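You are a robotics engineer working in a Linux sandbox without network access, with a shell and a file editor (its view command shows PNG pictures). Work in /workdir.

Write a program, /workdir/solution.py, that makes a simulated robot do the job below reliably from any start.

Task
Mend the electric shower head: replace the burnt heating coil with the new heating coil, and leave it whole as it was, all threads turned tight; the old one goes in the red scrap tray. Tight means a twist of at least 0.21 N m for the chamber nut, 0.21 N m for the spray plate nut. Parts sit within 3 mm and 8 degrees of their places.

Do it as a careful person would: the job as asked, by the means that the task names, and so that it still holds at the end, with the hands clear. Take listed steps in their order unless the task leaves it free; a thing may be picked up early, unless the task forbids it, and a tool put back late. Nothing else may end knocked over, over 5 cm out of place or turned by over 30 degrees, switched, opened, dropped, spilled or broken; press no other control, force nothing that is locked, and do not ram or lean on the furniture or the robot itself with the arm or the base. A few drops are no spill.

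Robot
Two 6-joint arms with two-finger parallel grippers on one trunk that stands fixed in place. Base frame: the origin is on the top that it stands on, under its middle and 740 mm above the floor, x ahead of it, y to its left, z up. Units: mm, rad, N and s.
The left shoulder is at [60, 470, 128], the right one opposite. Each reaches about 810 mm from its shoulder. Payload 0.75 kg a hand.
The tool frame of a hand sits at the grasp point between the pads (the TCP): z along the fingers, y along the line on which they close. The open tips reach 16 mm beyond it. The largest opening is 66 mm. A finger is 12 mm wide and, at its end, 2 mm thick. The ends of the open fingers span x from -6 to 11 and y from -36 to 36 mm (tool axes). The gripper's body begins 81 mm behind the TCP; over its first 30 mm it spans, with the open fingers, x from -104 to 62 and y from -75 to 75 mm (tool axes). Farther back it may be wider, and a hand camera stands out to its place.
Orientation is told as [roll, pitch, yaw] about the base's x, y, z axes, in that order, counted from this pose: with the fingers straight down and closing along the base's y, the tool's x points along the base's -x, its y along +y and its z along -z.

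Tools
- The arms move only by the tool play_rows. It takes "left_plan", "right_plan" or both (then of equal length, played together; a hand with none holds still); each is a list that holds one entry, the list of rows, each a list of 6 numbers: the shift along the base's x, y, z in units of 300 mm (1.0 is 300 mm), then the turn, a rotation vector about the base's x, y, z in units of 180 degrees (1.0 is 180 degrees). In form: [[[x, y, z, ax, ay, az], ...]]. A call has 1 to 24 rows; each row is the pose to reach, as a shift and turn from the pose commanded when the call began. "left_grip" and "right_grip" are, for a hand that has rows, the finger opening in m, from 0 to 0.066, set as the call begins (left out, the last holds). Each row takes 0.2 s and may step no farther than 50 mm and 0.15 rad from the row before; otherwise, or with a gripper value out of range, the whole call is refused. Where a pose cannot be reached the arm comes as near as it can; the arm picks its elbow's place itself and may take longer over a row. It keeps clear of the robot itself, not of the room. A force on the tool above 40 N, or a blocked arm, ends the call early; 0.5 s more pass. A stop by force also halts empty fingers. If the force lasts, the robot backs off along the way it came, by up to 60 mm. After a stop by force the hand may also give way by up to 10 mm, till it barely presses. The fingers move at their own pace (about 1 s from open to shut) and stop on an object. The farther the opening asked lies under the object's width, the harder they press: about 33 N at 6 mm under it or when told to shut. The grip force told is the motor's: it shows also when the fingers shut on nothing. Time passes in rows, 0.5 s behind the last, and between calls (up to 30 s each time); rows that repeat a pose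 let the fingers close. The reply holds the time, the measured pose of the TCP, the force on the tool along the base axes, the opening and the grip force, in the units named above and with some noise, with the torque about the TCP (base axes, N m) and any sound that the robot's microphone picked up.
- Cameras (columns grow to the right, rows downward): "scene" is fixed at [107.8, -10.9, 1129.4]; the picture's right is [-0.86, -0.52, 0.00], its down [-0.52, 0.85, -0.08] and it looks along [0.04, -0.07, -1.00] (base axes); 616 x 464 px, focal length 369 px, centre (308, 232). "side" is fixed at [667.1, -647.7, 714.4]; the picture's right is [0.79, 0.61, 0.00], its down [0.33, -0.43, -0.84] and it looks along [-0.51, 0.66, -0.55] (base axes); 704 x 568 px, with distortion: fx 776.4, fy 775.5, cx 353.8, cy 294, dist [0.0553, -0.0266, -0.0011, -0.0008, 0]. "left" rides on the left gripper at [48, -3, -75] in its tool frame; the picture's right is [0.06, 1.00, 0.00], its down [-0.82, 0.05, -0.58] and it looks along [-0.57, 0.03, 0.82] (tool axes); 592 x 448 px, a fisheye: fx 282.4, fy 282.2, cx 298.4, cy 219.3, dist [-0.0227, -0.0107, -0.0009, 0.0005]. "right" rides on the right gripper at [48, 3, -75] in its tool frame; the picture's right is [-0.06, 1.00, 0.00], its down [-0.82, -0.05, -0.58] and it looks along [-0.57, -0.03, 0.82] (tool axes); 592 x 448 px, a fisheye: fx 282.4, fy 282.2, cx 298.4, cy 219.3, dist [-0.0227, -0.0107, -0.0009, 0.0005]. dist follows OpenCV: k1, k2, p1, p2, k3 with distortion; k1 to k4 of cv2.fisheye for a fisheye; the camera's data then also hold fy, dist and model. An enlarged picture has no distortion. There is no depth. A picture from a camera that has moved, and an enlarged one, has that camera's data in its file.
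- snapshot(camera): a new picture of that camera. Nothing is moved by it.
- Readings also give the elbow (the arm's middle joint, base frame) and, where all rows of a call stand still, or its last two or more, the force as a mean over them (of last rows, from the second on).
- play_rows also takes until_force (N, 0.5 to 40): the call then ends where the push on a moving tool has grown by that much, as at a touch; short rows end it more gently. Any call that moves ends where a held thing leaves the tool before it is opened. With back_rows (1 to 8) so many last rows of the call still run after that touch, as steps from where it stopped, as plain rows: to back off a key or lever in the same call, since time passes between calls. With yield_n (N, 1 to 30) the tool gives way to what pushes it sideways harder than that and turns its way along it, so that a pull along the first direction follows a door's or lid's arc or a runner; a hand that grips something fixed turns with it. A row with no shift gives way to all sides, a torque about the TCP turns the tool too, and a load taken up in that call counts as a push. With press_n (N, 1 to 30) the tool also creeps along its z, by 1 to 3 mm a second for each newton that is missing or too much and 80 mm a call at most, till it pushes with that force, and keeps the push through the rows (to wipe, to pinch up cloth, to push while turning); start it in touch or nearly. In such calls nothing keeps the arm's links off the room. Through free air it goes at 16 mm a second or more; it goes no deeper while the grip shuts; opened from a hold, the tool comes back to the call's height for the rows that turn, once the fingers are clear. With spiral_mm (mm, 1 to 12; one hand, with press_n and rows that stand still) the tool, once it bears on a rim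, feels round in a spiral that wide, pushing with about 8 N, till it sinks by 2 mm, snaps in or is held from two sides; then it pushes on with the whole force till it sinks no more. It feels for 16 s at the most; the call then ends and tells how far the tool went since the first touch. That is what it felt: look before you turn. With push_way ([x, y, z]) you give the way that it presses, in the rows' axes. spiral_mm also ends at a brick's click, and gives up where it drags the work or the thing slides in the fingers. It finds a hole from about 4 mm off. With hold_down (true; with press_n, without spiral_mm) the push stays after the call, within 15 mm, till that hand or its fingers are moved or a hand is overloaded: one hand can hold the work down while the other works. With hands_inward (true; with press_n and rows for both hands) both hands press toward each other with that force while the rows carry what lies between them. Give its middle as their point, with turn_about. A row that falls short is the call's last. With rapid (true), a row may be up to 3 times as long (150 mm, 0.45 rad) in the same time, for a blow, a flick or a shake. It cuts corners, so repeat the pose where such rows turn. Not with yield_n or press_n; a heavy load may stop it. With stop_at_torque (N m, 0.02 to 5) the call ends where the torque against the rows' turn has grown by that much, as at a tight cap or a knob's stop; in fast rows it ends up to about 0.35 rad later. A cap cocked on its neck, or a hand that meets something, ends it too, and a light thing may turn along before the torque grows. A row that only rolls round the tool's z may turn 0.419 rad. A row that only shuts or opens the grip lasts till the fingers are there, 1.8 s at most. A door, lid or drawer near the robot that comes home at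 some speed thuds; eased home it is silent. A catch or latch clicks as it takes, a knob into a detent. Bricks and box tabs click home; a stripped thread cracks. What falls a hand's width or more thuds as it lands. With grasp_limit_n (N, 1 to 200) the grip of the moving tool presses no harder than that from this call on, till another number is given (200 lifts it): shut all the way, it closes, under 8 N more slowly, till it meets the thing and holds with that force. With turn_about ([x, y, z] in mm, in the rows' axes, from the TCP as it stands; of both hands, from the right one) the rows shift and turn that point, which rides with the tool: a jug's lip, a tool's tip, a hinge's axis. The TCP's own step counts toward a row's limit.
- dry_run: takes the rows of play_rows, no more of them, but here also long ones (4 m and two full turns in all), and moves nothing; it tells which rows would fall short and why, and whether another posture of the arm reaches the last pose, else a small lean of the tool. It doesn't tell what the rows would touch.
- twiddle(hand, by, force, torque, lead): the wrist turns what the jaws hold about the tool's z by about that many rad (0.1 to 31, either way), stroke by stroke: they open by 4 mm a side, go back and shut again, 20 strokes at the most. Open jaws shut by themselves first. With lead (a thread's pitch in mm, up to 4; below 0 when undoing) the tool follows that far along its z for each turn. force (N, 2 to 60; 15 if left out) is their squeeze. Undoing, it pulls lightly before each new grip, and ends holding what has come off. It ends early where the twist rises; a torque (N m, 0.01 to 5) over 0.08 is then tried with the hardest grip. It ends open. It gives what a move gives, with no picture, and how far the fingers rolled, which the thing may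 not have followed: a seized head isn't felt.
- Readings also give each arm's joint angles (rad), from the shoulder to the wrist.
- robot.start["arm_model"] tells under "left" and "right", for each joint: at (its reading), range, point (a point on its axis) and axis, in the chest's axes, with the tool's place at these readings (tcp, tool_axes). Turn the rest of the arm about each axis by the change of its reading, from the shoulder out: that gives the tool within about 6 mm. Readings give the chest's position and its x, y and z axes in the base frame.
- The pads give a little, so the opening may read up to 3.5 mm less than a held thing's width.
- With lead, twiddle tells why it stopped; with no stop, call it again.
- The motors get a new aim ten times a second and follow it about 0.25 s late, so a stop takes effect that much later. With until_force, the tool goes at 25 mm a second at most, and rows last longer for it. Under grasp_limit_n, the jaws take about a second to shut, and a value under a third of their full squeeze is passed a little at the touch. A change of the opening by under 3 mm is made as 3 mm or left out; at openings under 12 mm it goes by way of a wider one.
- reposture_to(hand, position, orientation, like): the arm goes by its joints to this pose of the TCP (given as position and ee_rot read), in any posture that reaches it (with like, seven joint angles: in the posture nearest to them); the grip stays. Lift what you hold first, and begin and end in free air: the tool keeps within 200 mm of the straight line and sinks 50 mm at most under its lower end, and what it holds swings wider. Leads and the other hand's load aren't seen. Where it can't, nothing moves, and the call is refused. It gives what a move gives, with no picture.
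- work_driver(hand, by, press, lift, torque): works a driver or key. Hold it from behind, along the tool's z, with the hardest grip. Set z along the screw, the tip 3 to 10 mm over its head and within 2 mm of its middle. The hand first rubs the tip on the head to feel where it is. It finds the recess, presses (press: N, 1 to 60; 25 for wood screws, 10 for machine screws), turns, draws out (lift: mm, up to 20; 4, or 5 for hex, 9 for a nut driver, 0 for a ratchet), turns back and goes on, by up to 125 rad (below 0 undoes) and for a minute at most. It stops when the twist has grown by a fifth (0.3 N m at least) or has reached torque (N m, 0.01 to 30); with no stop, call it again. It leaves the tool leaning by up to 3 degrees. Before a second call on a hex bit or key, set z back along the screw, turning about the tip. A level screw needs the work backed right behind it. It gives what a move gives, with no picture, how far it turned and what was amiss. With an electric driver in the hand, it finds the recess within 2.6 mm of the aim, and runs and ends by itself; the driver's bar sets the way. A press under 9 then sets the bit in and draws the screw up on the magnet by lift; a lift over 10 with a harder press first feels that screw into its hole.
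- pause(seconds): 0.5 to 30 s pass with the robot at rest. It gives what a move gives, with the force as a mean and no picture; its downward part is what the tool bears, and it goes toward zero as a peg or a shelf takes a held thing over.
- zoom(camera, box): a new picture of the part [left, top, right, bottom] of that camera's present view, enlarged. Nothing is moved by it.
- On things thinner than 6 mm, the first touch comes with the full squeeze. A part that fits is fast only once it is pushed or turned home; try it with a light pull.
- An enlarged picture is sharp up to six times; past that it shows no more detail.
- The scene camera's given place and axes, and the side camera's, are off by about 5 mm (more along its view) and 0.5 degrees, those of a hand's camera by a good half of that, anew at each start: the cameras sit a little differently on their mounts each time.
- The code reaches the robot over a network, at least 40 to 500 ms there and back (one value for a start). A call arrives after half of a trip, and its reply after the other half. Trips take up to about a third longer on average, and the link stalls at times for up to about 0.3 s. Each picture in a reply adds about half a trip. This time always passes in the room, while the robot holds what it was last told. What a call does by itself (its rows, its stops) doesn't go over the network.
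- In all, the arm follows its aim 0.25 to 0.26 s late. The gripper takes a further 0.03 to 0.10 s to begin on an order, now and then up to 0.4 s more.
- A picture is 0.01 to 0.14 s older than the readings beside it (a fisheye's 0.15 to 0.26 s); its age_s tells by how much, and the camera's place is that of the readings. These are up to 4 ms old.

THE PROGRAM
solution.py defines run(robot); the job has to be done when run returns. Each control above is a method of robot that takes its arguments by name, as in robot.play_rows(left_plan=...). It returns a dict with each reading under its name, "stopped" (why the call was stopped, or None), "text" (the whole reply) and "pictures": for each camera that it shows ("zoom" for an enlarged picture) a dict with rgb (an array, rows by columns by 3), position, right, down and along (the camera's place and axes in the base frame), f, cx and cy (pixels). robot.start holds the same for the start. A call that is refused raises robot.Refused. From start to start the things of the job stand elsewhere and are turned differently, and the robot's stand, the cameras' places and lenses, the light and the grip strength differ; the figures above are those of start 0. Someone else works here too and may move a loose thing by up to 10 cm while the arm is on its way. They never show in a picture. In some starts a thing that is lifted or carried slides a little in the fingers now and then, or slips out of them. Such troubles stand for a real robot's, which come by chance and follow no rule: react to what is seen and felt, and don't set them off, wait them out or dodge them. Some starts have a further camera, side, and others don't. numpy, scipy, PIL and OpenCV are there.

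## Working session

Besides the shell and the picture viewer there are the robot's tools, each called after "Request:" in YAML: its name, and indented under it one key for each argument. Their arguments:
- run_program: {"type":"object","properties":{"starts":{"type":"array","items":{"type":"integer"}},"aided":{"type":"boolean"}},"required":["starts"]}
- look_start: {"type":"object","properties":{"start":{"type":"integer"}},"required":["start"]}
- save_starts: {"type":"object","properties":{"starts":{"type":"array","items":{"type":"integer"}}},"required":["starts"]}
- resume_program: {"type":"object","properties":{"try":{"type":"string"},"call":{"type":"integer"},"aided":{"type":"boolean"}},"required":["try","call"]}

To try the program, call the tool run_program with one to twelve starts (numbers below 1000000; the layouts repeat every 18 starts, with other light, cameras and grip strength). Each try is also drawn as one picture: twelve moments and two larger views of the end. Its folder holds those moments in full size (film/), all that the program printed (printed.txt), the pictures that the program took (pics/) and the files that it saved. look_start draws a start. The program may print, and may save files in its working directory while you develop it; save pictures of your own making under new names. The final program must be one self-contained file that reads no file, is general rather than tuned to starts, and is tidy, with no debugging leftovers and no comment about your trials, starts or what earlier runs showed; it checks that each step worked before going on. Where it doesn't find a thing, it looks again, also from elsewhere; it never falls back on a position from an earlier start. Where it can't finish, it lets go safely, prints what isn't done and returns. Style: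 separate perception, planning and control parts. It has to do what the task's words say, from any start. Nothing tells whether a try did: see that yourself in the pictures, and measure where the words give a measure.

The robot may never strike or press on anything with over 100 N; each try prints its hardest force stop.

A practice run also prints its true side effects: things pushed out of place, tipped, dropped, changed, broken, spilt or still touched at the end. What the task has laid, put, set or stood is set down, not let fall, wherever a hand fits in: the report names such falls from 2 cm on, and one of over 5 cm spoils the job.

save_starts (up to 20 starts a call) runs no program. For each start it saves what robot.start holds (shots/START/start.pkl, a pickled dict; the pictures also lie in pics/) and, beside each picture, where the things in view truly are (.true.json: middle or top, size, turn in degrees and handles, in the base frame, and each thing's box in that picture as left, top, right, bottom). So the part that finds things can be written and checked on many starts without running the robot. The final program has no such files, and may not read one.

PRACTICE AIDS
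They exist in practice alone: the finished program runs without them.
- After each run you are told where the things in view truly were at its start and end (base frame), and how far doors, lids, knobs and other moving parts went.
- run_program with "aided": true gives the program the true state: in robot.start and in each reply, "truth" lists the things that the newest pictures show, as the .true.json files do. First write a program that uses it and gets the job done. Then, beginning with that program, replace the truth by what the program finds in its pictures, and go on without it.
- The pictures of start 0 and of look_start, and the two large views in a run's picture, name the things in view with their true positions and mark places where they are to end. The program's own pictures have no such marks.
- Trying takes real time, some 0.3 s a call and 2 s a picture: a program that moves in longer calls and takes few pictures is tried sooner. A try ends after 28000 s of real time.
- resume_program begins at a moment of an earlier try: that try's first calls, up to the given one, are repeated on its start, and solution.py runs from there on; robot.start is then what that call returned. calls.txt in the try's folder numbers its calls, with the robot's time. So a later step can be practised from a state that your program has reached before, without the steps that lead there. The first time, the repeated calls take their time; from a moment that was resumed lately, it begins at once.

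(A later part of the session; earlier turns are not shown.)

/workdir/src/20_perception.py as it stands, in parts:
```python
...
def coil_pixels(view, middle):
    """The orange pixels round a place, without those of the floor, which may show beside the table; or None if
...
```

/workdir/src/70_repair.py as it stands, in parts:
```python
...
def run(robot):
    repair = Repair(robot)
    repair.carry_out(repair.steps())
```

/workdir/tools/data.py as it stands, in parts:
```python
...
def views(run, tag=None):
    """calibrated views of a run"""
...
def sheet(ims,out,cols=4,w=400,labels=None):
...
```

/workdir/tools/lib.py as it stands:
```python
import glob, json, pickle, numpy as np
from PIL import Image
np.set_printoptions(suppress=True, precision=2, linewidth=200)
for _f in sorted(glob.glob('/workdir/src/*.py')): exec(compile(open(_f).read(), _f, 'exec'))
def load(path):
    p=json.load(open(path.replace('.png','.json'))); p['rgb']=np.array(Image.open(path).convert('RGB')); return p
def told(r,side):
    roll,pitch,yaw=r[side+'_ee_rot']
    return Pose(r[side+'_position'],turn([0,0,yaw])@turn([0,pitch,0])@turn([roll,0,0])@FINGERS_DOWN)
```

```bash
cd /workdir; for s in 48 49 51; do echo "######## $s"; sed -n '/===== 98/,$p' runs/044_start$s/trace.txt | grep -v "55.0 4 0.005) {" | cut -c1-235; done
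```

```text
######## 48
[68 127s] ===== 98 extra
[72 138s] find_places(view new coil [150.0 0.0 0.0] 420.0) = ([24.0 -261.0 20.0]) {new 20 -262 9-49 y94 t0}
[72 138s] let_go(L) L@<298.6 469.4 321.4 y180 t0.3> w66
[80 154s] fit_coil((view,view) [24.0 -261.0 20.0]) = <24.9 -261.8 49.8 y0 t0.7> {new 20 -262 9-49 y94 t0}
[82 157s] find_part(view new coil <24.9 -261.8 49.8 y0 t0.0> 18 4) = <24.9 -262.7 50.5 y0 t0.3> {new 20 -262 9-49 y94 t0}
[84 164s] reach(R <26.1 -261.8 101.8 y-80 t145.6> <28.6 -284.4 82.7 y-80 t145.6> <25.5 -266.6 56.3 y-80 t145.6>) miss [0.7 0.2 -0.3]
[86 167s] clasp(R 32 20) R@<26.2 -266.6 55.4 y-80 t145.6> w32 {body 173 5 0-128 y-104 t0}
[86 167s] >set_down(R [55.0 -66.0 0.0])
[91 181s] let_go(R) R@<55.7 -69.4 43.9 y-89 t145.6> w66
[91 181s] set_down R@<55.7 -69.4 43.9 y-89 t145.6> w66
[94 192s] STRAYED {new 55 -65 0-40 y85 t0}
[97 205s] NO HIT
[97 205s] AFTER HIT R@<-42.5 -88.3 170.3 y-121 t0.3> w66
[97 205s] let_go(L) L@<298.6 469.4 321.4 y180 t0.3> w66
[105 219s] fit_coil((view,view) [55.0 -66.0 20.0]) = <55.1 -64.4 40.3 y0 t1.4> {new 55 -65 0-40 y85 t0}
[105 219s] EXAMINED <55.1 -64.4 40.3 y0 t1.4> {new 55 -65 0-40 y85 t0}
[109 225s] find_part(view spray plate <171.5 8.6 116.0 y0 t0.0> 12) = <171.2 8.6 116.1 y-12 t0.1> {plate 173 6 90-116 y166 t0}
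[109 225s] find_tip(view [171.2 8.6 128.0]) {body 173 5 0-128 y-104 t0}
[113 233s] find_part(view new coil <106.2 -127.5 40.0 y0 t0.0> 18 4) {new 55 -65 0-40 y85 t0}
[115 236s] find_part(view new coil <106.2 -127.5 40.0 y0 t0.0> 18 4) {new 55 -65 0-40 y85 t0}
[117 239s] find_part(view new coil <106.2 -127.5 40.0 y0 t0.0> 18 4) {new 55 -65 0-40 y85 t0}
[123 246s] find_part(view new coil <61.2 -49.5 40.0 y0 t0.0> 55.0 4 0.005) = <55.4 -65.1 42.0 y-0 t0.3> {new 55 -65 0-40 y85 t0}
[129 256s] find_part(view new coil <55.4 -65.1 42.0 y0 t0.0> 18 4) = <55.3 -64.7 40.5 y-0 t0.0> {new 55 -65 0-40 y85 t0}
[131 259s] find_part(view new coil <55.4 -65.1 42.0 y0 t0.0> 18 4) = <55.8 -65.0 40.8 y0 t0.0> {new 55 -65 0-40 y85 t0}
[132 259s] can_reach(R <97.9 -113.7 93.7 y-89 t151.4> <56.0 -83.7 75.0 y-89 t151.4> <55.8 -68.4 46.9 y-89 t151.4>) = True
[134 267s] reach(R <97.9 -113.7 93.7 y-89 t151.4> <56.0 -83.7 75.0 y-89 t151.4> <55.8 -68.4 46.9 y-89 t151.4>) miss [-0.3 0.1 0.0]
[136 271s] clasp(R 32 20) R@<54.4 -67.7 46.8 y-89 t151.1> w32 {body 173 5 0-128 y-104 t0}
[137 273s] PICKED R@<55.3 -68.6 64.0 y-89 t151.6> w32 {new 55 -66 17-57 y86 t0}
[137 273s] free_spot(R 19 [115.9 -229.9 64.0] [171.2 8.6 0.0] .. 80) = [110.0 -284.0 0.0]
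[137 273s] >set_down(R [110.0 -284.0 0.0])
[142 287s] let_go(R) R@<109.3 -286.1 45.7 y-105 t151.2> w66
[142 287s] set_down R@<109.3 -286.1 45.7 y-105 t151.2> w66
[146 296s] find_part(view new coil <110.0 -284.0 40.0 y0 t0.0> 18 4) = <110.2 -281.5 40.7 y-0 t0.1> {new 105 -283 0-40 y71 t0}
[146 296s] PARKED {new 105 -283 0-40 y71 t0}
[146 296s] end cpu 16
######## 49
[70 118s] ===== 98 extra
[75 128s] find_places(view new coil [150.0 0.0 0.0] 420.0) = ([202.0 252.0 20.0]) {new 208 249 9-49 y141 t0}
[75 128s] let_go(R) R@<295.5 -470.2 323.9 y180 t0.6> w66
[83 144s] fit_coil((view,view) [202.0 252.0 20.0]) = <202.9 245.4 49.8 y0 t0.4> {new 208 249 9-49 y141 t0}
[85 146s] find_part(view new coil <202.9 245.4 49.8 y0 t0.0> 18 4) = <202.3 246.2 50.6 y0 t0.3> {new 208 249 9-49 y141 t0}
[87 153s] reach(L <202.6 246.4 102.1 y122 t145.6> <190.5 264.8 82.7 y122 t145.6> <200.2 249.6 56.3 y122 t145.6>) miss [0.2 -0.4 -0.5]
[89 156s] clasp(L 32 20) L@<200.6 249.2 55.2 y122 t145.8> w33 {body 201 -8 0-128 y106 t0}
[89 156s] >set_down(L [-42.0 91.0 0.0])
[94 170s] let_go(L) L@<-42.3 94.1 44.2 y74 t145.8> w66
[94 170s] set_down L@<-42.3 94.1 44.2 y74 t145.8> w66
[98 183s] STRAYED {new -38 92 0-40 y93 t0}
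[101 195s] NO HIT
[101 195s] AFTER HIT L@<-40.9 88.7 170.7 y121 t0.2> w66
[101 195s] let_go(R) R@<300.3 -469.8 320.3 y180 t0.1> w66
[103 198s]   <play_rows> ["left hand out of reach, approached as far as the arm can: row 4 (row 4: the arm would meet the robot's body; short by 4.0 mm and 0.07 rad)"]
[104 199s] >unload(R)
[104 199s] unload
[104 199s] let_go(R) R@<300.3 -469.8 320.3 y180 t0.1> w66
[104 199s] >unload(L)
[104 199s] unload
[104 199s] let_go(L) L@<-44.3 92.5 204.8 y120 t2.6> w66
[105 200s] restate_aim(L) L@<-40.9 90.6 197.0 y121 t1.1> w66
[107 209s] end cpu 10
######## 51
[72 138s] ===== 98 extra
[76 148s] find_places(view new coil [150.0 0.0 0.0] 420.0) = ([3.0 -181.0 20.0],[496.5 -197.3 20.0]) {new 12 -178 9-49 y39 t0}
[76 148s] let_go(L) L@<299.2 468.9 322.6 y-180 t0.5> w66
[84 166s] fit_coil((view,view) [3.0 -181.0 20.0]) = <14.0 -175.5 50.4 y-0 t0.4> {new 12 -178 9-49 y39 t0}
[86 168s] find_part(view new coil <14.0 -175.5 50.4 y0 t0.0> 18 4) = <14.2 -176.6 51.4 y0 t0.4> {new 12 -178 9-49 y39 t0}
[87 174s] reach(R <14.3 -176.3 103.0 y-81 t145.6> <17.6 -198.3 83.6 y-81 t145.6> <14.8 -180.5 57.2 y-81 t145.6>) miss [0.2 -0.1 -1.1]
[89 177s] clasp(R 32 20) R@<14.5 -179.1 56.9 y-82 t146.1> w33 {body 153 8 0-128 y-102 t0}
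[89 177s] >set_down(R [10.0 -84.0 0.0])
[94 190s] let_go(R) R@<9.6 -86.5 47.3 y-83 t145.4> w66
[94 190s] set_down R@<9.6 -86.5 47.3 y-83 t145.4> w66
[97 202s] STRAYED {new 8 -85 0-40 y38 t0}
[100 214s] NO HIT
[100 214s] AFTER HIT R@<-43.3 -90.4 171.3 y-121 t0.6> w66
[100 214s] let_go(L) L@<299.2 468.9 322.6 y-180 t0.5> w66
[108 228s] fit_coil((view,view) [10.0 -84.0 20.0]) {new 8 -85 0-40 y38 t0}
[112 238s] find_places(view new coil [150.0 0.0 0.0] 420.0) = ([0.0 -85.0 20.0],[496.5 -197.3 20.0]) {new 8 -85 0-40 y38 t0}
[112 238s] let_go(L) L@<299.2 468.9 322.6 y-180 t0.5> w66
[120 256s] fit_coil((view,view) [0.0 -85.0 20.0]) {new 8 -85 0-40 y38 t0}
[125 271s] find_places(view new coil [150.0 0.0 0.0] 420.0) = ([12.9 -86.1 20.0]) {new 8 -85 0-40 y38 t0}
[125 271s] let_go(L) L@<256.9 329.3 321.6 y145 t0.3> w66
[134 291s] fit_coil((view,view) [12.9 -86.1 20.0]) {new 8 -85 0-40 y38 t0}
[139 306s] find_places(view new coil [150.0 0.0 0.0] 420.0) = ([409.0 151.0 20.0]) {new 8 -85 0-40 y38 t0}
[141 309s] find_places(view new coil [150.0 0.0 0.0] 420.0) = ([419.0 139.0 20.0]) {new 8 -85 0-40 y38 t0}
[141 309s] let_go(R) R@<298.8 -471.1 321.7 y-180 t0.2> w66
[143 317s]   <play_rows> stopped in row 7 (left hand): the force on the tool passed its limit at 49 N (the readings are from after the stop)
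[143 317s] >unload(R)
[143 317s] unload
[143 317s] let_go(R) R@<298.8 -471.1 321.7 y-180 t0.2> w66
[143 317s] >unload(L)
[143 317s] unload
[143 317s] let_go(L) L@<415.0 132.9 165.2 y142 t3.2> w66
[145 319s] restate_aim(L) L@<415.5 132.7 186.3 y142 t2.8> w66
[146 325s] end cpu 13
```

```bash
cd /workdir; cat > /tmp/d3.py <<'E'
exec(open('/workdir/tools/data.py').read())
V=[v for v in views('044_start51') if v.n>100]+[v for v in views('044_start48') if 100<v.n<106]
ims=[]
for v in V:
    im=v.rgb.copy()
    if v.zoom:
        b=coil_pixels(v,np.array([10,-84,20.]) if '51' in v.run else np.array([55,-66,20.]))
        if b is not None: im[b[:,1],b[:,0],2]=255
    ims.append(im)
sheet(ims,'/workdir/v/a.png',4,400,['%s %d'%(v.run[-2:],v.n) for v in V])
E
python3 /tmp/d3.py
```

```text
(no output)
```

View /workdir/v/a.png

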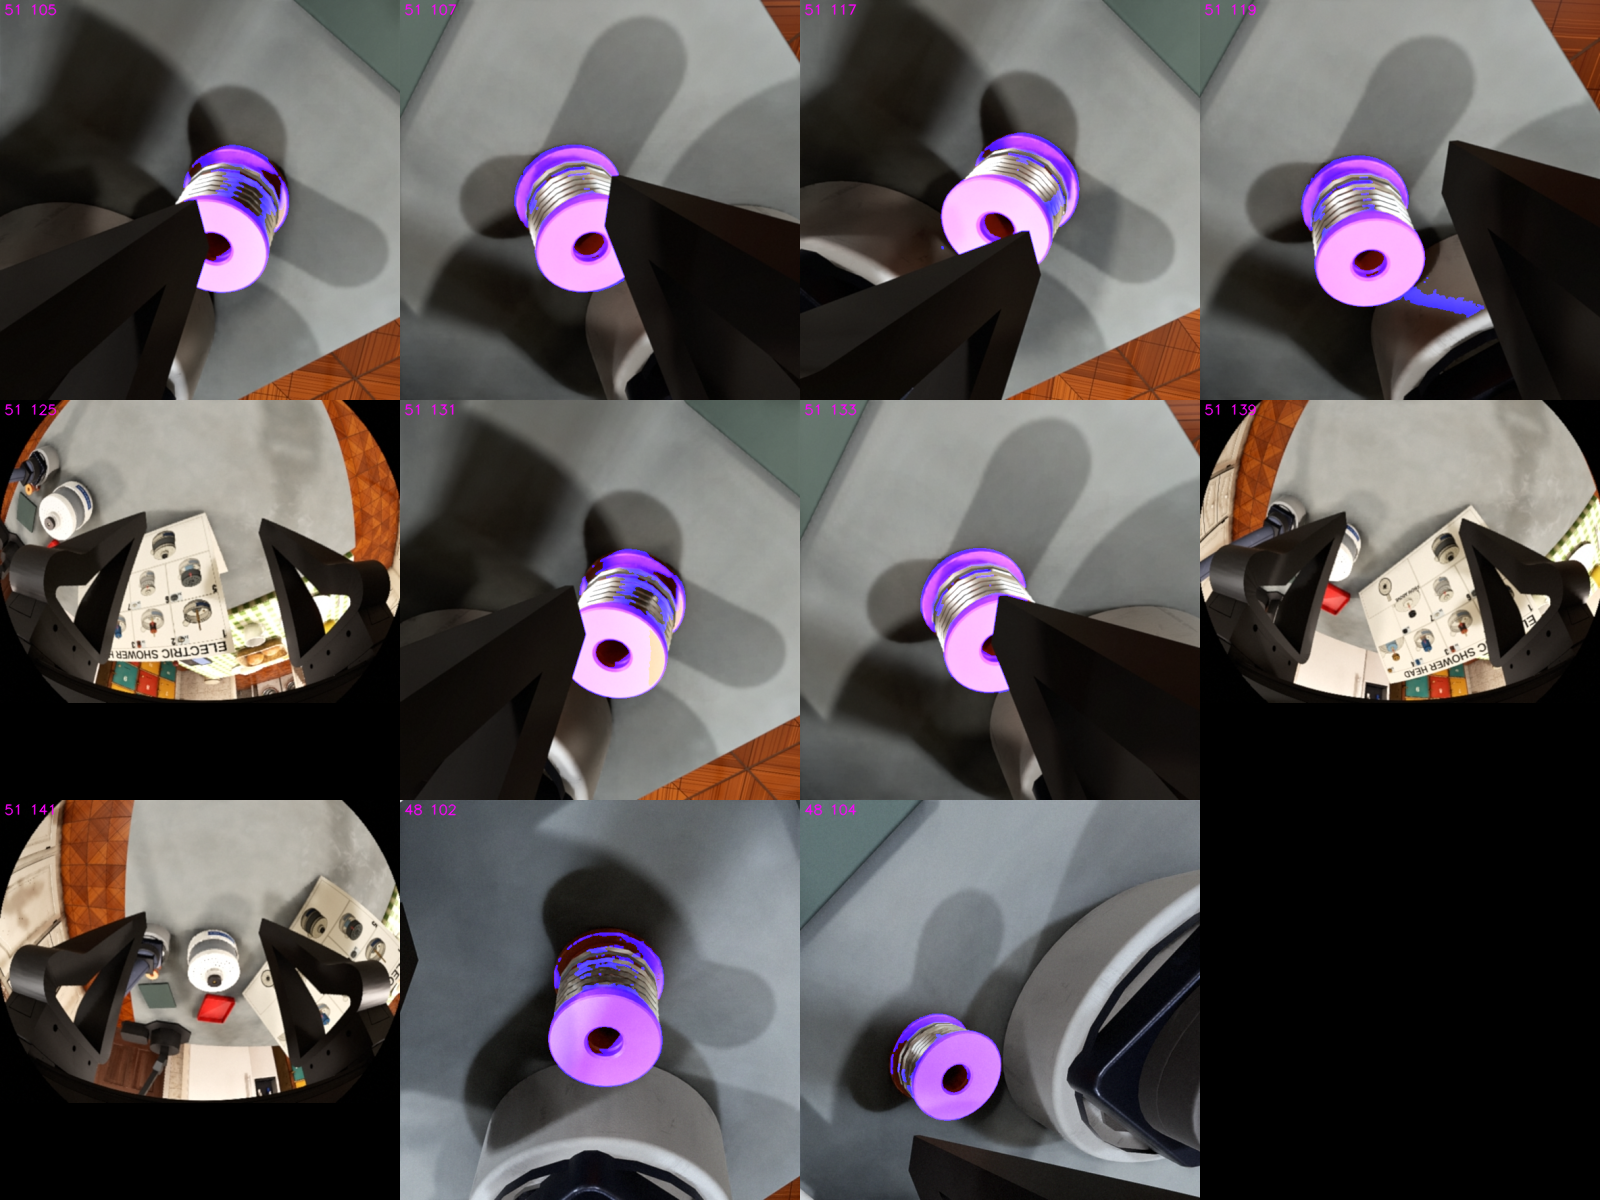

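```bash
cd /workdir; ls; wc -l src/*; diff -r src old/src_042 | head -400
```

```text
build.sh
dev
exp
old
pics
runs
shots
solution.py
src
start0
tools
v
  267 src/10_geometry.py
   50 src/15_parts.py
  323 src/20_perception.py
   41 src/30_calibration.py
  212 src/40_planning.py
  352 src/50_arm.py
  273 src/60_lookout.py
  457 src/70_repair.py
 1975 total
diff -r src/10_geometry.py old/src_042/10_geometry.py
4c4
< from itertools import chain, pairwise, product
---
> from itertools import chain, product
124,127d123
< 
< 
< def poses_along(way):
<     return [start.towards(goal, share) for start, goal in pairwise(way) for share in np.linspace(0, 1, 6)]
diff -r src/40_planning.py old/src_042/40_planning.py
14d13
< LEANS = (0, 0.15, -0.15, 0.3, -0.3, 0.5, -0.5, 0.7, -0.7)  # of a grip, about the line on which it closes
124c123
< def plan_swing(shoulder, start, goal):
---
> def plan_arc(shoulder, start, goal):
136,148d134
< def plan_arc(shoulder, start, goal):
<     """A swing from start to goal, for which the arm is drawn in if it would graze the pole."""
< 
<     def drawn_in(pose):
<         excess = max(radii(pose.p - shoulder) - (radii(shoulder) - 165), 0)
<         return pose.shifted(-excess * heading(bearing(pose.p - shoulder)))
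< 
<     way = plan_swing(shoulder, start, goal)
<     if min(map(pole_gap, poses_along([start, *way]))) > min(15, pole_gap(start) - 3, pole_gap(goal) - 3):
<         return way
<     return [drawn_in(start), *plan_swing(shoulder, drawn_in(start), drawn_in(goal)), goal]
< 
< 
168,173c154
< def righted(axes, grasp):
<     """The tool axes nearest to these in which a held part is upright."""
<     return turn_onto(axes @ grasp.axis, UP) @ axes
< 
< 
< def plan_grips(arm, part, place, leans=(0,)):
---
> def plan_grips(arm, part, place):
175,177c156,157
<     for lean, roll in product(leans, (0, 0.8, -0.8, 1.6, -1.6)):
<         axes = turn_onto(UP, place.axis) @ arm.over(place.p, 0, roll).R @ turn([0, lean, 0])
<         yield Pose(place.p - part.hold * axes[:, 2], axes)
---
>     for roll in (0, 0.8, -0.8, 1.6, -1.6):
>         yield Pose(place.apply(UP * part.hold), turn_onto(UP, place.axis) @ arm.over(place.p, 0, roll).R)
180,184c160,166
< def plan_ways_beside(arm, part, place, head):
<     """Ways to a grip on a part on the table that keep off the head; first those that also keep well off the pole."""
<     ways = [(Pose(arm.pose.p, grip.R), *way_to(grip)) for grip in plan_grips(arm, part, place, LEANS)]
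<     ways = [way for way in ways if all(head_gap(pose, head) > 3 for pose in poses_along(way))]
<     return sorted(ways, key=lambda way: min(map(pole_gap, poses_along(way))) < 18)
---
> def plan_grips_beside(arm, part, place, head):
>     """Tool poses that hold a part on the table and keep off the head: straight ones, then ones that lean away."""
>     for lean, grip in product((0, 0.15, 0.3), plan_grips(arm, part, place)):
>         hinge = grip.R[:, 1] * np.sign(grip.R[:, 1] @ np.cross(UP, place.p - head.p))
>         leaning = Pose(place.p, turn(lean * hinge)) * grip.shifted(-place.p)
>         if head_gap(leaning, head) > 3:
>             yield leaning
187c169
< def plan_coil_turns(arm, coil, spot, head):
---
> def plan_coil_turns(arm, coil, spot):
191,192c173
<         for *_, grip in plan_ways_beside(arm, NEW_COIL, coil, head):
<             yield grip, righted(arm.over(spot, 0).R, grip.inverse() * coil)
---
>         yield from ((grip, arm.over(spot, 0).R) for grip in plan_grips(arm, NEW_COIL, coil))
208c189
< def plan_coil_moves(arm, coil, spot, head):
---
> def plan_coil_moves(arm, coil, spot):
210c191
<     for grip, axes in plan_coil_turns(arm, coil, spot, head):
---
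>     for grip, axes in plan_coil_turns(arm, coil, spot):
diff -r src/50_arm.py old/src_042/50_arm.py
7c7
< OPEN, FULL_SQUEEZE, OUT_OF_REACH = 66.0, 200.0, "out of reach"
---
> OPEN, FULL_SQUEEZE = 66.0, 200.0
46c46
<         self.stopped = reply.get("stopped") or (OUT_OF_REACH if OUT_OF_REACH in reply.get("text", "") else "")
---
>         self.stopped = reply.get("stopped") or ("out of reach" if "out of reach" in reply.get("text", "") else "")
174c174
<         first_aim, trail, aims = self.aim, path[0] - self.aim, []
---
>         trail, aims = path[0] - self.aim, []
179,183c179
<         if not done and not touching:
<             complaint = f"the {self.side} hand was stopped: {self.stopped}"
<             if self.stopped == OUT_OF_REACH:  # from the edge of its reach, the only sure way is back
<                 self.play([first_aim])
<             raise Trouble(complaint)
---
>         require(done or touching, f"the {self.side} hand was stopped: {self.stopped}")
diff -r src/60_lookout.py old/src_042/60_lookout.py
146c146
<             arm.travel(viewpoint(arm, self.head.p, SIGHT_HEIGHT))
---
>             arm.travel(arm.over(self.head.p, SIGHT_HEIGHT))
diff -r src/70_repair.py old/src_042/70_repair.py
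79c79
<             ways = plan_ways_beside(arm, part, level, self.seen.head)
---
>             grips = plan_grips_beside(arm, part, level, self.seen.head)
81,82c81,82
<             ways = map(way_to, plan_grips(arm, part, level))
<         way = next((way for way in ways if arm.can_reach(*way)), None)
---
>             grips = plan_grips(arm, part, level)
>         way = next((way for way in map(way_to, grips) if arm.can_reach(*way)), None)
118,121c118,119
<         part, axes = arm.load, arm.over(spot, 0).R
<         if 0.12 < np.pi - arm.grasp.tilt < 0.8:  # the grip leans
<             axes = righted(axes, arm.grasp)
<         goal = Pose(spot + (part.height - 1.5) * UP - part.hold * axes[:, 2], axes)
---
>         part = arm.load
>         goal = arm.over(spot, spot[2] + part.height + part.hold - 1.5)
152c150
<         axes = righted(arm.pose.R, arm.grasp) if part.holes else arm.over(stud, 0).R
---
>         axes = turn_onto((arm.pose * arm.grasp).axis, UP) @ arm.pose.R if part.holes else arm.over(stud, 0).R
312c310
<             for grip, put in plan_coil_moves(arm, coil, spot, self.seen.head):
---
>             for grip, put in plan_coil_moves(arm, coil, spot):
```

```bash
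cd /workdir; cat src/60_lookout.py; cat src/70_repair.py
```

```text
# =============================================================================
# Control: looking for things, and keeping track of them
# =============================================================================

TILES, TILE_REACH = np.vstack([np.zeros(3), circle(90, 0, 6)]), 55.0  # small grounds that make up a wider one
WIDE_TILES = 7 ** 0.5 * TILES @ turn(UP * 0.333)  # and such wider ones that make up the table


class Missing(Trouble):
    """A part isn't where it was left, nor near there."""

    def __init__(self, part):
        super().__init__(f"the {part.name} isn't to be seen")
        self.part = part


class Lookout:
    """Takes the cameras to where they show a thing, and notes what they have shown."""

    def __init__(self, robot, arms):
        self.robot, self.arms = robot, arms
        self.scene, self.bench = View(robot.start["pictures"]["scene"]), Bench()
        self.head = None  # at the stud's foot, with x along the pipe
        self.tray = None
        self.places = {}  # the pose of each part that is not on the stud

    def nearest_arm(self, point):
        return min(self.arms, key=lambda arm: radii(point - arm.shoulder))

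    def obstacles(self, but):
        return [(self.tray.p, 85), *((place.p, part.radius) for part, place in self.places.items() if part is not but)]

    # --- from afar

    def scene_view(self):
        for arm in self.arms:
            arm.retire(0)
        view = View(self.robot.snapshot(camera="scene")["pictures"]["scene"])
        self.bench = Bench()
        self.bench.take_in(view)
        return view

    def hand_views(self, arm):
        for share in (0.45, 0.75, 1.05):
            arm.retire(share * arm.facing(BENCH_MIDDLE))
            view = arm.look()
            self.bench.take_in(view)
            yield view
        arm.retire(0)

    def wide_views(self):
        """Views of the whole table, one after another for as long as more are wanted."""
        yield self.scene_view()
        for arm in self.arms:
            yield from self.hand_views(arm)

    def views_round(self, arm, point):
        """Views of a place from both sides, past what the hand holds, and then wide ones."""
        aside = np.cross(UP, heading(arm.facing(point)))
        for side in sorted((aside, -aside), key=lambda way: radii(point + way - arm.pose.p)):
            arm.travel(viewpoint(arm, point + 140 * side, 200))
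            yield arm.look()
        yield from self.wide_views()

    def seek_tray(self, views):
        for view in views:
            tray = find_tray(view, BENCH_MIDDLE, BENCH_HALF)
            if tray:
                self.tray = tray
                return
        raise Trouble("the scrap tray isn't to be seen")

    def note_lost(self, part, point):
        """A part has left the hand at a point: it is to be sought on the stud, or on the table below."""
        self.places.pop(part, None)
        if radii(point - self.head.p) > 30:
            self.places[part] = upright(point, part.height)

    def in_tray(self, part):
        return part in self.places and all(np.abs(self.tray.inverse().apply(self.places[part].p)[:2]) < [52, 37])

    # --- the head

    def calibrate(self, arm, doubt):
        """Look at the spray plate from several stances, and fit the arm's errors; tells whether they fit."""
        arm.calibration.errors = np.zeros(15)
        anchor = plate = upright(self.head.p, PLATE.top)
        sightings, misfit = [], np.inf
        for back, z, roll, pitch, lean in SURVEY_STANCES:
            arm.travel(survey_stance(arm, plate.p, back, z, pitch, lean), top=0)
            if roll:
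                arm.roll(roll, hold=2)
            view = arm.look()
            found = match_holes(view, PLATE.holes, plate, 25 if sightings else 50)
            if found:
                anchor = anchor if sightings else upright(anchor.p, PLATE.top, found[0].yaw)
                sightings.append((arm.q, view, *found[1:]))
                plate, misfit = arm.calibration.fit(sightings, anchor, doubt)
            elif not sightings:
                break
        if len(sightings) < 5 or misfit > 0.7:
            arm.calibration.errors = np.zeros(15)
            return False
        self.head = upright(plate.p, 0, self.head.yaw)
        return True

    def seek_head(self):
        """Find the head on the table; gives the arm that is nearest to it, calibrated."""
        for view in self.wide_views():
            for place in filter(self.bench.surrounds, find_heads(view, BENCH_MIDDLE, BENCH_HALF - 40)):
                self.head = upright(place, 0, find_pipe([view], place) or 0.0)
                arm = self.nearest_arm(place)
                if self.calibrate(arm, doubt=10):
                    return arm
                arm.retire(0)
        raise Trouble("the shower head isn't to be seen")

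    def _note_head(self, view, point, reach):
        """Find the widest part of the head that lies open to view, so far round a point."""
        for part in (PLATE, BOWL, BODY):
            found = find_part(view, part, upright(point, part.top), reach)
            if found:
                self.head = upright(view.levelled(found.p, part.top), 0, self.head.yaw)
                return True
        return False

    def sight_head(self, arm):
        """Note where the head stands and which way its pipe points."""
        for spin in (0, 0, 2.1, -2.1):
            beside = self.head.p + 45 * heading(self.head.yaw + spin) + 10 * heading(arm.facing(self.head.p))
            arm.travel(viewpoint(arm, beside, 210))
            grounds = [(self.head.p, 25), *((tile, TILE_REACH) for tile in self.head.p + TILES)]
            if any(self._note_head(arm.look_at(at_height(point, 80), reach + 70), point, reach)
                   for point, reach in grounds):
                pipe = find_pipe([arm.look()], self.head.p)
                if pipe is not None:
                    self.head = upright(self.head.p, 0, pipe)
                    return
        raise Trouble("the shower head isn't to be seen")

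    def sight_stud(self, arm):
        """Note from close by where the stud is; gives the view."""
        for _ in range(2):
            arm.travel(viewpoint(arm, self.head.p, SIGHT_HEIGHT))
            view = arm.look_at(at_height(self.head.p, 90), 68)
            if self._note_head(view, self.head.p, 12):
                tip = find_tip(view, at_height(self.head.p, STUD_TIP))
                self.head = self.head if tip is None else upright(tip, 0, self.head.yaw)
                return view
            self.sight_head(arm)
        raise Trouble("the stud isn't to be seen")

    # --- the parts

    def hover(self, arm, point, z):
        """Bring a hand over a place on the table: at this height, or higher if the head is near."""
        arm.travel(viewpoint(arm, point, SIGHT_HEIGHT if radii(point - self.head.p) < 120 else z))

    @staticmethod
    def _rolled_views(arm, centre, radius, rolls=(1.2, -1.2)):
        for roll in rolls:
            arm.roll(roll, hold=2)
            yield arm.look_at(centre, radius)

    def sight_on_stud(self, arm, part):
        """The pose of a part that is near its seat, or is caught on the stud's step; or None."""
        tops = sorted({part.top + 2, max(part.top + 2, STUD_STEP + part.mouth)})
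        for view in chain([self.sight_stud(arm)], self._rolled_views(arm, at_height(self.head.p, 90), 68)):
            for top in tops:
                found = find_part(view, part, upright(self.head.p, top), 6, 4)
                if found:
                    self.places.pop(part, None)
                    return found
        return None

    def _on_table(self, part, sightings):
        """Those sightings that are on the table, and not on another part."""
        others = [(other, place) for other, place in [(BODY, self.head), *self.places.items()] if other is not part]
        return [found for found in filter(None, sightings) if self.bench.bears(found.p)
                and all(radii(found.p - place.p) > other.radius + 5 for other, place in others)]

    def _scan_by_hand(self, arm, part, point):
        """What looks like a part round a point, to a hand's camera."""
        arm.travel(viewpoint(arm, point + 40 * heading(arm.facing(point)), 200))
        return self._on_table(part, [arm.sight(part, upright(tile, part.height), TILE_REACH, 4)
                                     for tile in point + TILES])

    def _scan_from_above(self, part, point):
        """What looks like a part round a point, to the scene camera."""
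        box = self.scene.box_round(point, 150 + part.radius)
        view = View(self.robot.zoom(camera="scene", box=box)["pictures"]["zoom"])
        sightings = [find_part(view, part, upright(tile, part.height), TILE_REACH) for tile in point + TILES]
        return self._on_table(part, [Pose(view.levelled(found.p, part.height)) for found in sightings if found])

    def _confirm(self, arm, part, guess):
        """Look closely at where a part may stand; gives its pose, or None. Two views have to agree on a new place."""
        self.hover(arm, guess.p, max(85, guess.p[2] + part.hold + 45))
        expected, radius = [self.places[part]] if part in self.places else [], part.radius + 26
        for view in chain([arm.look_at(guess.p, radius)], self._rolled_views(arm, guess.p, radius)):
            found = find_part(view, part, upright(guess.p, guess.p[2]), 18, 4)
            if found and radii(found.p - self.head.p) > BODY.radius:
                if any(norm(found.p - place.p) < 6 for place in expected):
                    self.places[part] = found
                    return found
                expected.append(found)
        return None

    def _guesses_near(self, arm, part):
        if part in self.places:
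            yield self.places[part]
        for guess in self._scan_by_hand(arm, part, self.places.get(part, self.head).p):
            if self.nearest_arm(guess.p) is arm:
                yield guess

    def sight_on_table(self, arm, part):
        """The pose of a part that stands upright off the head, where it was left or near there; or None."""
        return next(filter(None, (self._confirm(arm, part, guess) for guess in self._guesses_near(arm, part))), None)

    def locate(self, arm, part):
        """The pose of a part, on the stud or off it; it is sought first where it was left."""
        searches = [self.sight_on_stud, self.sight_on_table]
        for search in reversed(searches) if part in self.places else searches:
            found = search(arm, part)
            if found:
                return found
        raise Missing(part)

    def _guesses_anywhere(self, part):
        yield from [guess for point in self.head.p + WIDE_TILES for guess in self._scan_from_above(part, point)]
        for point in filter(self.bench.surrounds, self.places.get(part, self.head).p + circle(150, 0, 5)):
            arm = self.nearest_arm(point)
            arm.make_room()
            yield from self._scan_by_hand(arm, part, point)

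    def search_table(self, part):
        """Seek a part all over the table, with both hands free; gives the arm that is over it."""
        for guess in self._guesses_anywhere(part):
            arm = self.nearest_arm(guess.p)
            arm.make_room()
            with suppress(Trouble):
                if self._confirm(arm, part, guess):
                    return arm
        raise Trouble("it is nowhere to be seen")

    def _new_coil_guesses(self):
        if NEW_COIL in self.places:
            yield self.places[NEW_COIL].apply([0, 0, -NEW_COIL.height / 2])
        seen_before = []
        for view in self.wide_views():
            places = find_places(view, NEW_COIL, BENCH_MIDDLE, BENCH_HALF)
            for place in places:
                in_reach = 120 < radii(place - self.nearest_arm(place).shoulder) < 500
                on_table = self.bench.surrounds(place) or any(radii(place - other) < 20 for other in seen_before)
                if in_reach and on_table and radii(place - self.head.p) > 70:
                    yield place
            seen_before += places

    def examine_new_coil(self):
        """Find the new coil on the table, standing or not; gives the arm that is over it."""
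        for place in self._new_coil_guesses():
            arm = self.nearest_arm(place)
            arm.make_room()
            self.hover(arm, place, 120)
            views = list(self._rolled_views(arm, place, 60, (0.9, -0.9)))
            arm.roll(0)
            coil = fit_coil(views, place)
            if coil:
                self.places[NEW_COIL] = coil
                return arm
            arm.retire(0)
        raise Trouble("the new coil isn't to be seen")


# =============================================================================
# Control: the repair
# =============================================================================

STROKE = 2.85  # the wrist rolls this far each way at a nut
NUT_CLEAR = 44.0  # the opening at which it rolls back
TIGHT = {1: 0.41, 2: 0.29, 8: 0.25}  # N m, as the mean of so many noisy readings; the task asks for 0.21
PECKS = (np.zeros(3), *circle(1.9, 0, 6), *circle(3.4, 0, 6) @ turn(UP * np.pi / 6))
ATTEMPTS = 7


class Repair:
    """One arm, the holder, steadies the head by its pipe and changes the coils; the worker handles the covers."""

    def __init__(self, robot):
        self.arms = self.worker, self.holder = Arm(robot, "left"), Arm(robot, "right")
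        self.worker.other, self.holder.other = self.holder, self.worker
        self.seen = Lookout(robot, self.arms)
        self.porter = None  # the arm that is nearest to where the head belongs
        self.home = self.site = None
        self.fast = {PLATE_NUT, CHAMBER_NUT, OLD_COIL}  # the parts that are known not to lift off as they are

    def steps(self):
        """Each step first looks how things stand, so that it can be begun again."""
        steps = [("find the shower head and the scrap tray", self.find_things),
                 ("bring the head to where both hands reach it", self.set_up),
                 ("stand the new coil ready", self.stand_new_coil)]
        steps += [(f"take off the {part.name}", partial(self.remove, part)) for part in COVERS]
        steps += [("put the burnt coil in the scrap tray", self.scrap_old_coil),
                  ("fit the new coil", self.fit_new_coil)]
        for part in reversed(COVERS):
            steps.append((f"put the {part.name} back", partial(self.refit, part)))
            if part.thread:
                steps.append((f"tighten the {part.name}", partial(self.screw_down, part)))
        return [*steps, ("put the head back in its place", self.finish)]

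    def carry_out(self, steps):
        for index, (task, step) in enumerate(steps):
            if not any(self.attempt(task, step) for _ in range(ATTEMPTS)):
                print("Not done:", "; ".join(task for task, _ in steps[index:]))
                return
        print("The shower head is mended.")

    def attempt(self, task, step):
< truncated lines 320-395 >
...rt))
        arm.check_load()
        arm.move(goal, pace=4, rest=True, touching=True)
        self.seen.places[part] = upright(spot, spot[2] + part.height)
        arm.let_go()

    def comes_free(self, arm):
        """Lift the held part a little. If the head comes along, set it down again and let go."""
        start, landmark = arm.pose, PLATE if arm.load is PLATE_NUT else BODY
        arm.move(start.shifted(18 * UP), pace=4, rest=True, touching=True)
        arm.check_load()
        found = find_part(arm.look(), landmark, upright(self.seen.head.p, landmark.top), 10)
        if found and found.p[2] < landmark.top + 5 and arm.pose.p[2] > start.p[2] + 8:
            return True
        self.fast.add(arm.load)
        arm.move(start, pace=4, rest=True, touching=True)
        arm.let_go()
        return False

    def draw_off(self, arm):
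        """Draw the held part up and off the stud."""
        arm.rise(passing_height(arm.load), pace=8)
        arm.check_load()

    def thread_on(self, arm):
        """Feel the held part onto the stud, slide it down to its seat or its thread, and let go."""
        part, stud = arm.load, self.seen.head.p
        arm.travel(arm.over(stud, passing_height(part)), passing_height(part))
        arm.check_load()
        require(arm.sight_load(), f"the {part.name} isn't to be seen in the hand")
        axes = righted(arm.pose.R, arm.grasp) if part.holes else arm.over(stud, 0).R

        def mouth():
            return arm.grasp.apply(-part.mouth * UP)

        def mouth_at(point, z):
            return Pose(at_height(point, z) - axes @ mouth(), axes)

        def depth_under(level):
            return level - arm.pose.apply(mouth())[2]

        def enters(point, level):
            arm.move(mouth_at(point, level + 9), pace=6, rest=True)
            arm.settle(mouth_at(point, level + 3.5), across=0.5, height=1.5, tries=3, point=mouth())
            arm.nudge(mouth_at(point, level - 7), mouth(), touching=True)
            if 1.2 < depth_under(level) < 4.6:
                arm.bear_down(9)
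                if level == STUD_TIP:  # the arm and the grip give under a push, which mustn't pass for depth here
                    arm.bear_down(0)
                    arm.sight_load()
            return depth_under(level) >= 3.8

        seat = part.top - part.mouth + part.thread
        for level in (STUD_TIP, STUD_STEP):
            if seat < level:
                require(any(enters(stud + offset, level) for offset in PECKS), f"the {part.name} won't go on the stud")
        if not part.thread:
            arm.move(mouth_at(stud, seat - 2), pace=5, rest=True, touching=True)
            require(depth_under(seat) > -12, f"the {part.name} sticks on the stud")
        self.seen.places.pop(part, None)
        arm.let_go()

    # --- the head as a whole

    def carry_head(self, arm, goal):
        """Lift the head by its top nut, or else by its stud, and set it down at the goal."""
        if PLATE_NUT in self.seen.places:
            self.seen.sight_stud(arm)
            tops = [part.top for part in COVERS if part not in self.seen.places]
            top, width = at_height(self.seen.head.p, max([104.5, *tops]) + 17.5), STUD_WIDTH
        else:
            nut = self.seen.sight_on_stud(arm, PLATE_NUT)
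            require(nut and nut.p[2] < PLATE_NUT.top + 3, "the head has no handle to carry it by")
            top, width = at_height(nut.p, PLATE_NUT.top + PLATE_NUT.hold), PLATE_NUT.width
        way = plan_carry(arm, upright(top, 0, self.seen.head.yaw), goal, top[2])
        arm.move(Pose(at_height(top, SIGHT_HEIGHT), way[0].R), rest=True)
        arm.reach(way[0])
        arm.clasp(width)
        try:
            arm.move(way[0].shifted(11 * UP), pace=4, rest=True)
            arm.move(*(pose.shifted(11 * UP) for pose in way[1:]), pace=9, rest=True)
            arm.settle(way[-1].shifted(11 * UP), across=1.5, height=3, tries=2)
        finally:
            self.seen.head = upright(arm.pose.p, 0, self.seen.head.yaw + arm.pose.yaw - way[0].yaw)
            if arm.holds(width):
                arm.move(arm.plumb(at_height(arm.pose.p, top[2] - 1)), pace=3, rest=True, touching=True)
            arm.let_go()

    def bring_head(self, arm, goal, slack):
        """See to it that the head stands within some mm of a goal, and its pipe's end too."""
        arm.make_room()
        for carried in range(4):
            self.seen.sight_head(arm)
            head = self.seen.head
            if max(radii(head.p - goal.p), 130 * abs(wrap(head.yaw - goal.yaw))) < slack * (1 + carried / 2):
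                return
            require(carried < 3, "the head won't stand where it should")
            self.carry_head(arm, goal)

    def hold_pipe(self):
        arm = self.holder
        if not (arm.pitch > 0.9 and arm.holds(2 * PIPE_RADIUS)):
            self.bring_head(arm, self.site, 20)
            arm.reach_from_side(pipe_grip(arm, self.seen.head))
            arm.clasp(2 * PIPE_RADIUS)

    # --- nuts

    def centre_on(self, nut, place, roll):
        """Roll to where the strokes begin, and go down round a nut; gives the TCP's place for the work."""
        arm = self.worker
        arm.roll(roll, hold=2)
        from_behind = arm.sight(nut, place, 5, 4) or place
        target = at_height((place.p + from_behind.p) / 2, nut.top + nut.hold)
        arm.reach(arm.plumb(target), across=0.6)
        return target

    def wind_back(self, target, roll):
        arm = self.worker
        require(arm.roll(roll, grip=NUT_CLEAR, wait=3, hold=1), "the open fingers catch on something")
        arm.settle(arm.plumb(target), across=1.2, height=2, tries=2)

    def unscrew(self, nut, place, strokes):
        """Undo a nut by so many strokes, and take hold of it."""
        arm = self.worker
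        target = self.centre_on(nut, place, -STROKE)
        arm.clasp(nut.width)
        self.fast.remove(nut)
        arm.roll(0.5 - STROKE, step=0.05)
        for next_roll in [-STROKE] * (strokes - 1) + [0]:
            require(arm.roll(STROKE, grip=0, wait=4), f"the {nut.name} can't be turned: {arm.stopped}")
            require(arm.holds(nut.width), f"the fingers have slid off the {nut.name}")
            self.wind_back(target, next_roll)
        arm.take(nut, upright(target, nut.top + nut.thread), [arm.plumb(target + nut.thread * UP)])

    def turns_tight(self, nut, target):
        """Turn a nut on by small steps; tells whether the twist has reached its mark."""
        arm = self.worker
        arm.grip(NUT_CLEAR)
        arm.restate_aim()
        self.wind_back(target, 1.5)

        def twist_after_step():
            arm.roll(arm.aim[5] - 0.05, hold=1)
            return -arm.twist

        friction = np.median([twist_after_step() for _ in range(4)])
        arm.clasp(nut.width)
        twists, tight = [], False
        while not tight and len(twists) < 30:
            twists.append(twist_after_step() - friction)
            tight = any(np.sum(twists[-count:]) / count > mark for count, mark in TIGHT.items())
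        arm.roll(arm.q[5])
        if tight:
            print(f"The {nut.name} is tight: {twists[-1]:.2f} N m.")
        return tight

    def screw_down(self, nut):
        arm = self.worker
        if nut in self.seen.places:
            self.refit(nut)
        self.hold_pipe()
        place = self.put_on(arm, nut)
        target = self.centre_on(nut, place, STROKE)
        for stroke in range(12):
            arm.clasp(nut.width)
            if stroke < 2:
                arm.bear_down(5)
            far_from_seat = place.p[2] - nut.top - stroke * STROKE / np.pi > 3
            if not arm.roll(-STROKE, step=0.4 if far_from_seat else 0.24, stop_at_torque=0.1):
                if self.turns_tight(nut, target):
                    break
            self.wind_back(target, STROKE)
        else:
            raise Trouble(f"the {nut.name} doesn't come tight")
        arm.let_go()
        place = self.seen.sight_on_stud(arm, nut)
        require(place and place.p[2] < nut.top + 3, f"the {nut.name} isn't down on its seat")

    # --- coils

    def stand_new_coil(self):
        """See to it that the new coil stands upright, clear of where the holder works."""
        for _ in range(6):
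            arm = self.seen.examine_new_coil()
            coil = self.seen.places[NEW_COIL]
            if coil.tilt < 0.1 and all(radii(coil.p - point) > size + 25 for point, size in holder_lane(self.site)):
                return arm
            spot = self.spot_for(arm, NEW_COIL, coil.apply([0, 0, -20]), tipping=coil.tilt > 0.8)
            self.seen.hover(arm, coil.p, 120)
            for grip, put in plan_coil_moves(arm, coil, spot, self.seen.head):
                if arm.can_reach(*way_to(grip, 55)) and arm.can_reach(*way_to(put, 60)):
                    self.move_new_coil(arm, coil, grip, put)
                    break
            else:
                raise Trouble("the hand can't get at the new coil")
        raise Trouble("the new coil won't stand")

    def move_new_coil(self, arm, coil, grip, put):
        arm.move(way_to(grip, 55)[0], pace=15, rest=True)
        arm.take(NEW_COIL, coil, [grip])
        arm.rise(grip.p[2] + 45, pace=8)
        arm.move(*plan_arc(arm.shoulder, arm.pose, put.shifted(50 * UP)), pace=12)
        arm.move(put.shifted(14 * UP), pace=10, rest=True)
        arm.check_load()
        arm.move(put.shifted(-UP), pace=4, rest=True, touching=True)
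        self.seen.places[NEW_COIL] = put * arm.grasp
        arm.let_go()
        arm.move(way_to(put, 60)[0], arm.plumb(at_height(put.p, 130)), pace=10)

    def pull_old_coil(self):
        """The worker holds the head down by its stud while the holder pulls the coil off its contacts."""
        worker, holder = self.worker, self.holder
        self.hold_pipe()
        self.seen.sight_stud(worker)
        worker.reach_from_side(stud_grip(worker, self.seen.head))
        worker.clasp(STUD_WIDTH)
        holder.let_go()
        facing = holder.facing(self.seen.head.p)
        holder.retire(facing)
        holder.travel(holder.over(self.seen.head.p - 45 * heading(facing), 117, pitch=np.radians(30)), 137)
        on_stud = upright(self.seen.head.p, OLD_COIL.top)
        coil = holder.sight(OLD_COIL, on_stud, 10) or on_stud
        holder.reach(holder.over(coil.p, OLD_COIL.top - 3, pitch=np.radians(30)), across=1, height=1.5)
        holder.clasp(OLD_COIL.width)
        worker_start, holder_start, height, holder.heard = worker.q, holder.q, holder.pose.p[2], ""
        for force in (6, *range(9, 26, 2)):
            if not (worker.bear_down(force + 1, worker_start) and holder.bear_down(-force, holder_start)):
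                break
            if "pop" in holder.heard or holder.pose.p[2] > height + 3:
                self.fast.remove(OLD_COIL)
                break
        holder.bear_down(0, holder_start)
        worker.bear_down(0, worker_start)
        for arm in (holder, worker):
            arm.let_go()
            arm.retire(arm.facing(self.seen.head.p))
        require(OLD_COIL not in self.fast, "the burnt coil won't come loose")

    def scrap_old_coil(self):
        arm = self.holder
        if OLD_COIL in self.fast:
            self.pull_old_coil()
        arm.make_room()
        coil = self.seen.locate(arm, OLD_COIL)
        if self.seen.in_tray(OLD_COIL):
            return
        self.pick_up(arm, OLD_COIL, coil)
        require(OLD_COIL in self.seen.places or self.comes_free(arm), "the burnt coil is still fast")
        self.draw_off(arm)
        self.seen.seek_tray(self.seen.views_round(arm, self.seen.tray.p))
        self.set_down(arm, at_height(self.seen.tray.p, TRAY_FLOOR))
        self.seen.locate(arm, OLD_COIL)
        require(self.seen.in_tray(OLD_COIL), "the burnt coil isn't in the tray")

    def fit_new_coil(self):
        arm = self.holder
        arm.make_room()
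        if NEW_COIL in self.seen.places or not self.seen.sight_on_stud(arm, NEW_COIL):
            arm = self.stand_new_coil()
        arm.heard = ""
        coil = self.put_on(arm, NEW_COIL)
        touch = max(coil.p[2] - 1, NEW_COIL.top + 1) + 15
        arm.move(arm.over(coil.p, touch + 12), pace=10, rest=True)
        arm.grip(19)
        arm.reach(arm.over(coil.p, touch + 3), across=1, height=1.5)
        start = arm.q
        for force in (8, 12, 15, 18, 20, 22, 24):
            if not arm.bear_down(force, start) or "snap" in arm.heard:
                break
        arm.bear_down(0, start)
        arm.let_go()
        if "snap" not in arm.heard:
            self.pick_up(arm, NEW_COIL, self.put_on(arm, NEW_COIL))
            require(not self.comes_free(arm), "the new coil hasn't snapped home")

    # --- the steps

    def find_things(self):
        self.seen.seek_tray(self.seen.wide_views())
        self.holder = self.seen.nearest_arm(self.seen.tray.p)
        self.worker = self.holder.other
        self.porter = self.seen.seek_head()
        self.seen.sight_head(self.porter)
        self.home, self.site = self.seen.head, work_site(self.seen.head, self.holder)

    def set_up(self):
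        self.bring_head(self.porter, self.site, 15)
        self.porter.retire(0)
        require(self.seen.calibrate(self.porter.other, doubt=3), "the pictures of the spray plate don't agree")

    def remove(self, part):
        arm = self.hand_for(part)
        place = self.seen.locate(arm, part)
        if part in self.seen.places:
            return
        if part.thread and part in self.fast:
            self.unscrew(part, place, int(np.ceil((part.thread + 0.6) * np.pi / STROKE)))
        else:
            self.pick_up(arm, part, place)
        require(part.holes or self.comes_free(arm), f"the {part.name} doesn't come off")
        self.draw_off(arm)
        self.set_down(arm, self.spot_for(arm, part))
        self.seen.locate(arm, part)
        require(part in self.seen.places, f"the {part.name} is still on the stud")

    def put_on(self, arm, part):
        """See to it that a part sits on the stud, at its seat or on its thread; gives its pose."""
        for _ in range(3):
            if part in self.seen.places:
                self.seen.sight_stud(arm)
            place = self.seen.locate(arm, part)
            if part not in self.seen.places and place.p[2] < part.top + part.thread + 3.5:
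                return place
            self.pick_up(arm, part, place)
            arm.rise(arm.pose.p[2] + 20, pace=6)
            if arm.pitch < 0.1:
                self.thread_on(arm)
            else:
                self.set_down(arm, self.spot_for(arm, part))
        raise Trouble(f"the {part.name} won't go down to its seat")

    def refit(self, part):
        self.put_on(self.hand_for(part), part)

    def finish(self):
        self.worker.retire(0)
        self.holder.let_go()
        self.holder.retire(0)
        self.bring_head(self.porter, self.home, 10)
        self.porter.retire(0)


def run(robot):
    repair = Repair(robot)
    repair.carry_out(repair.steps())
```

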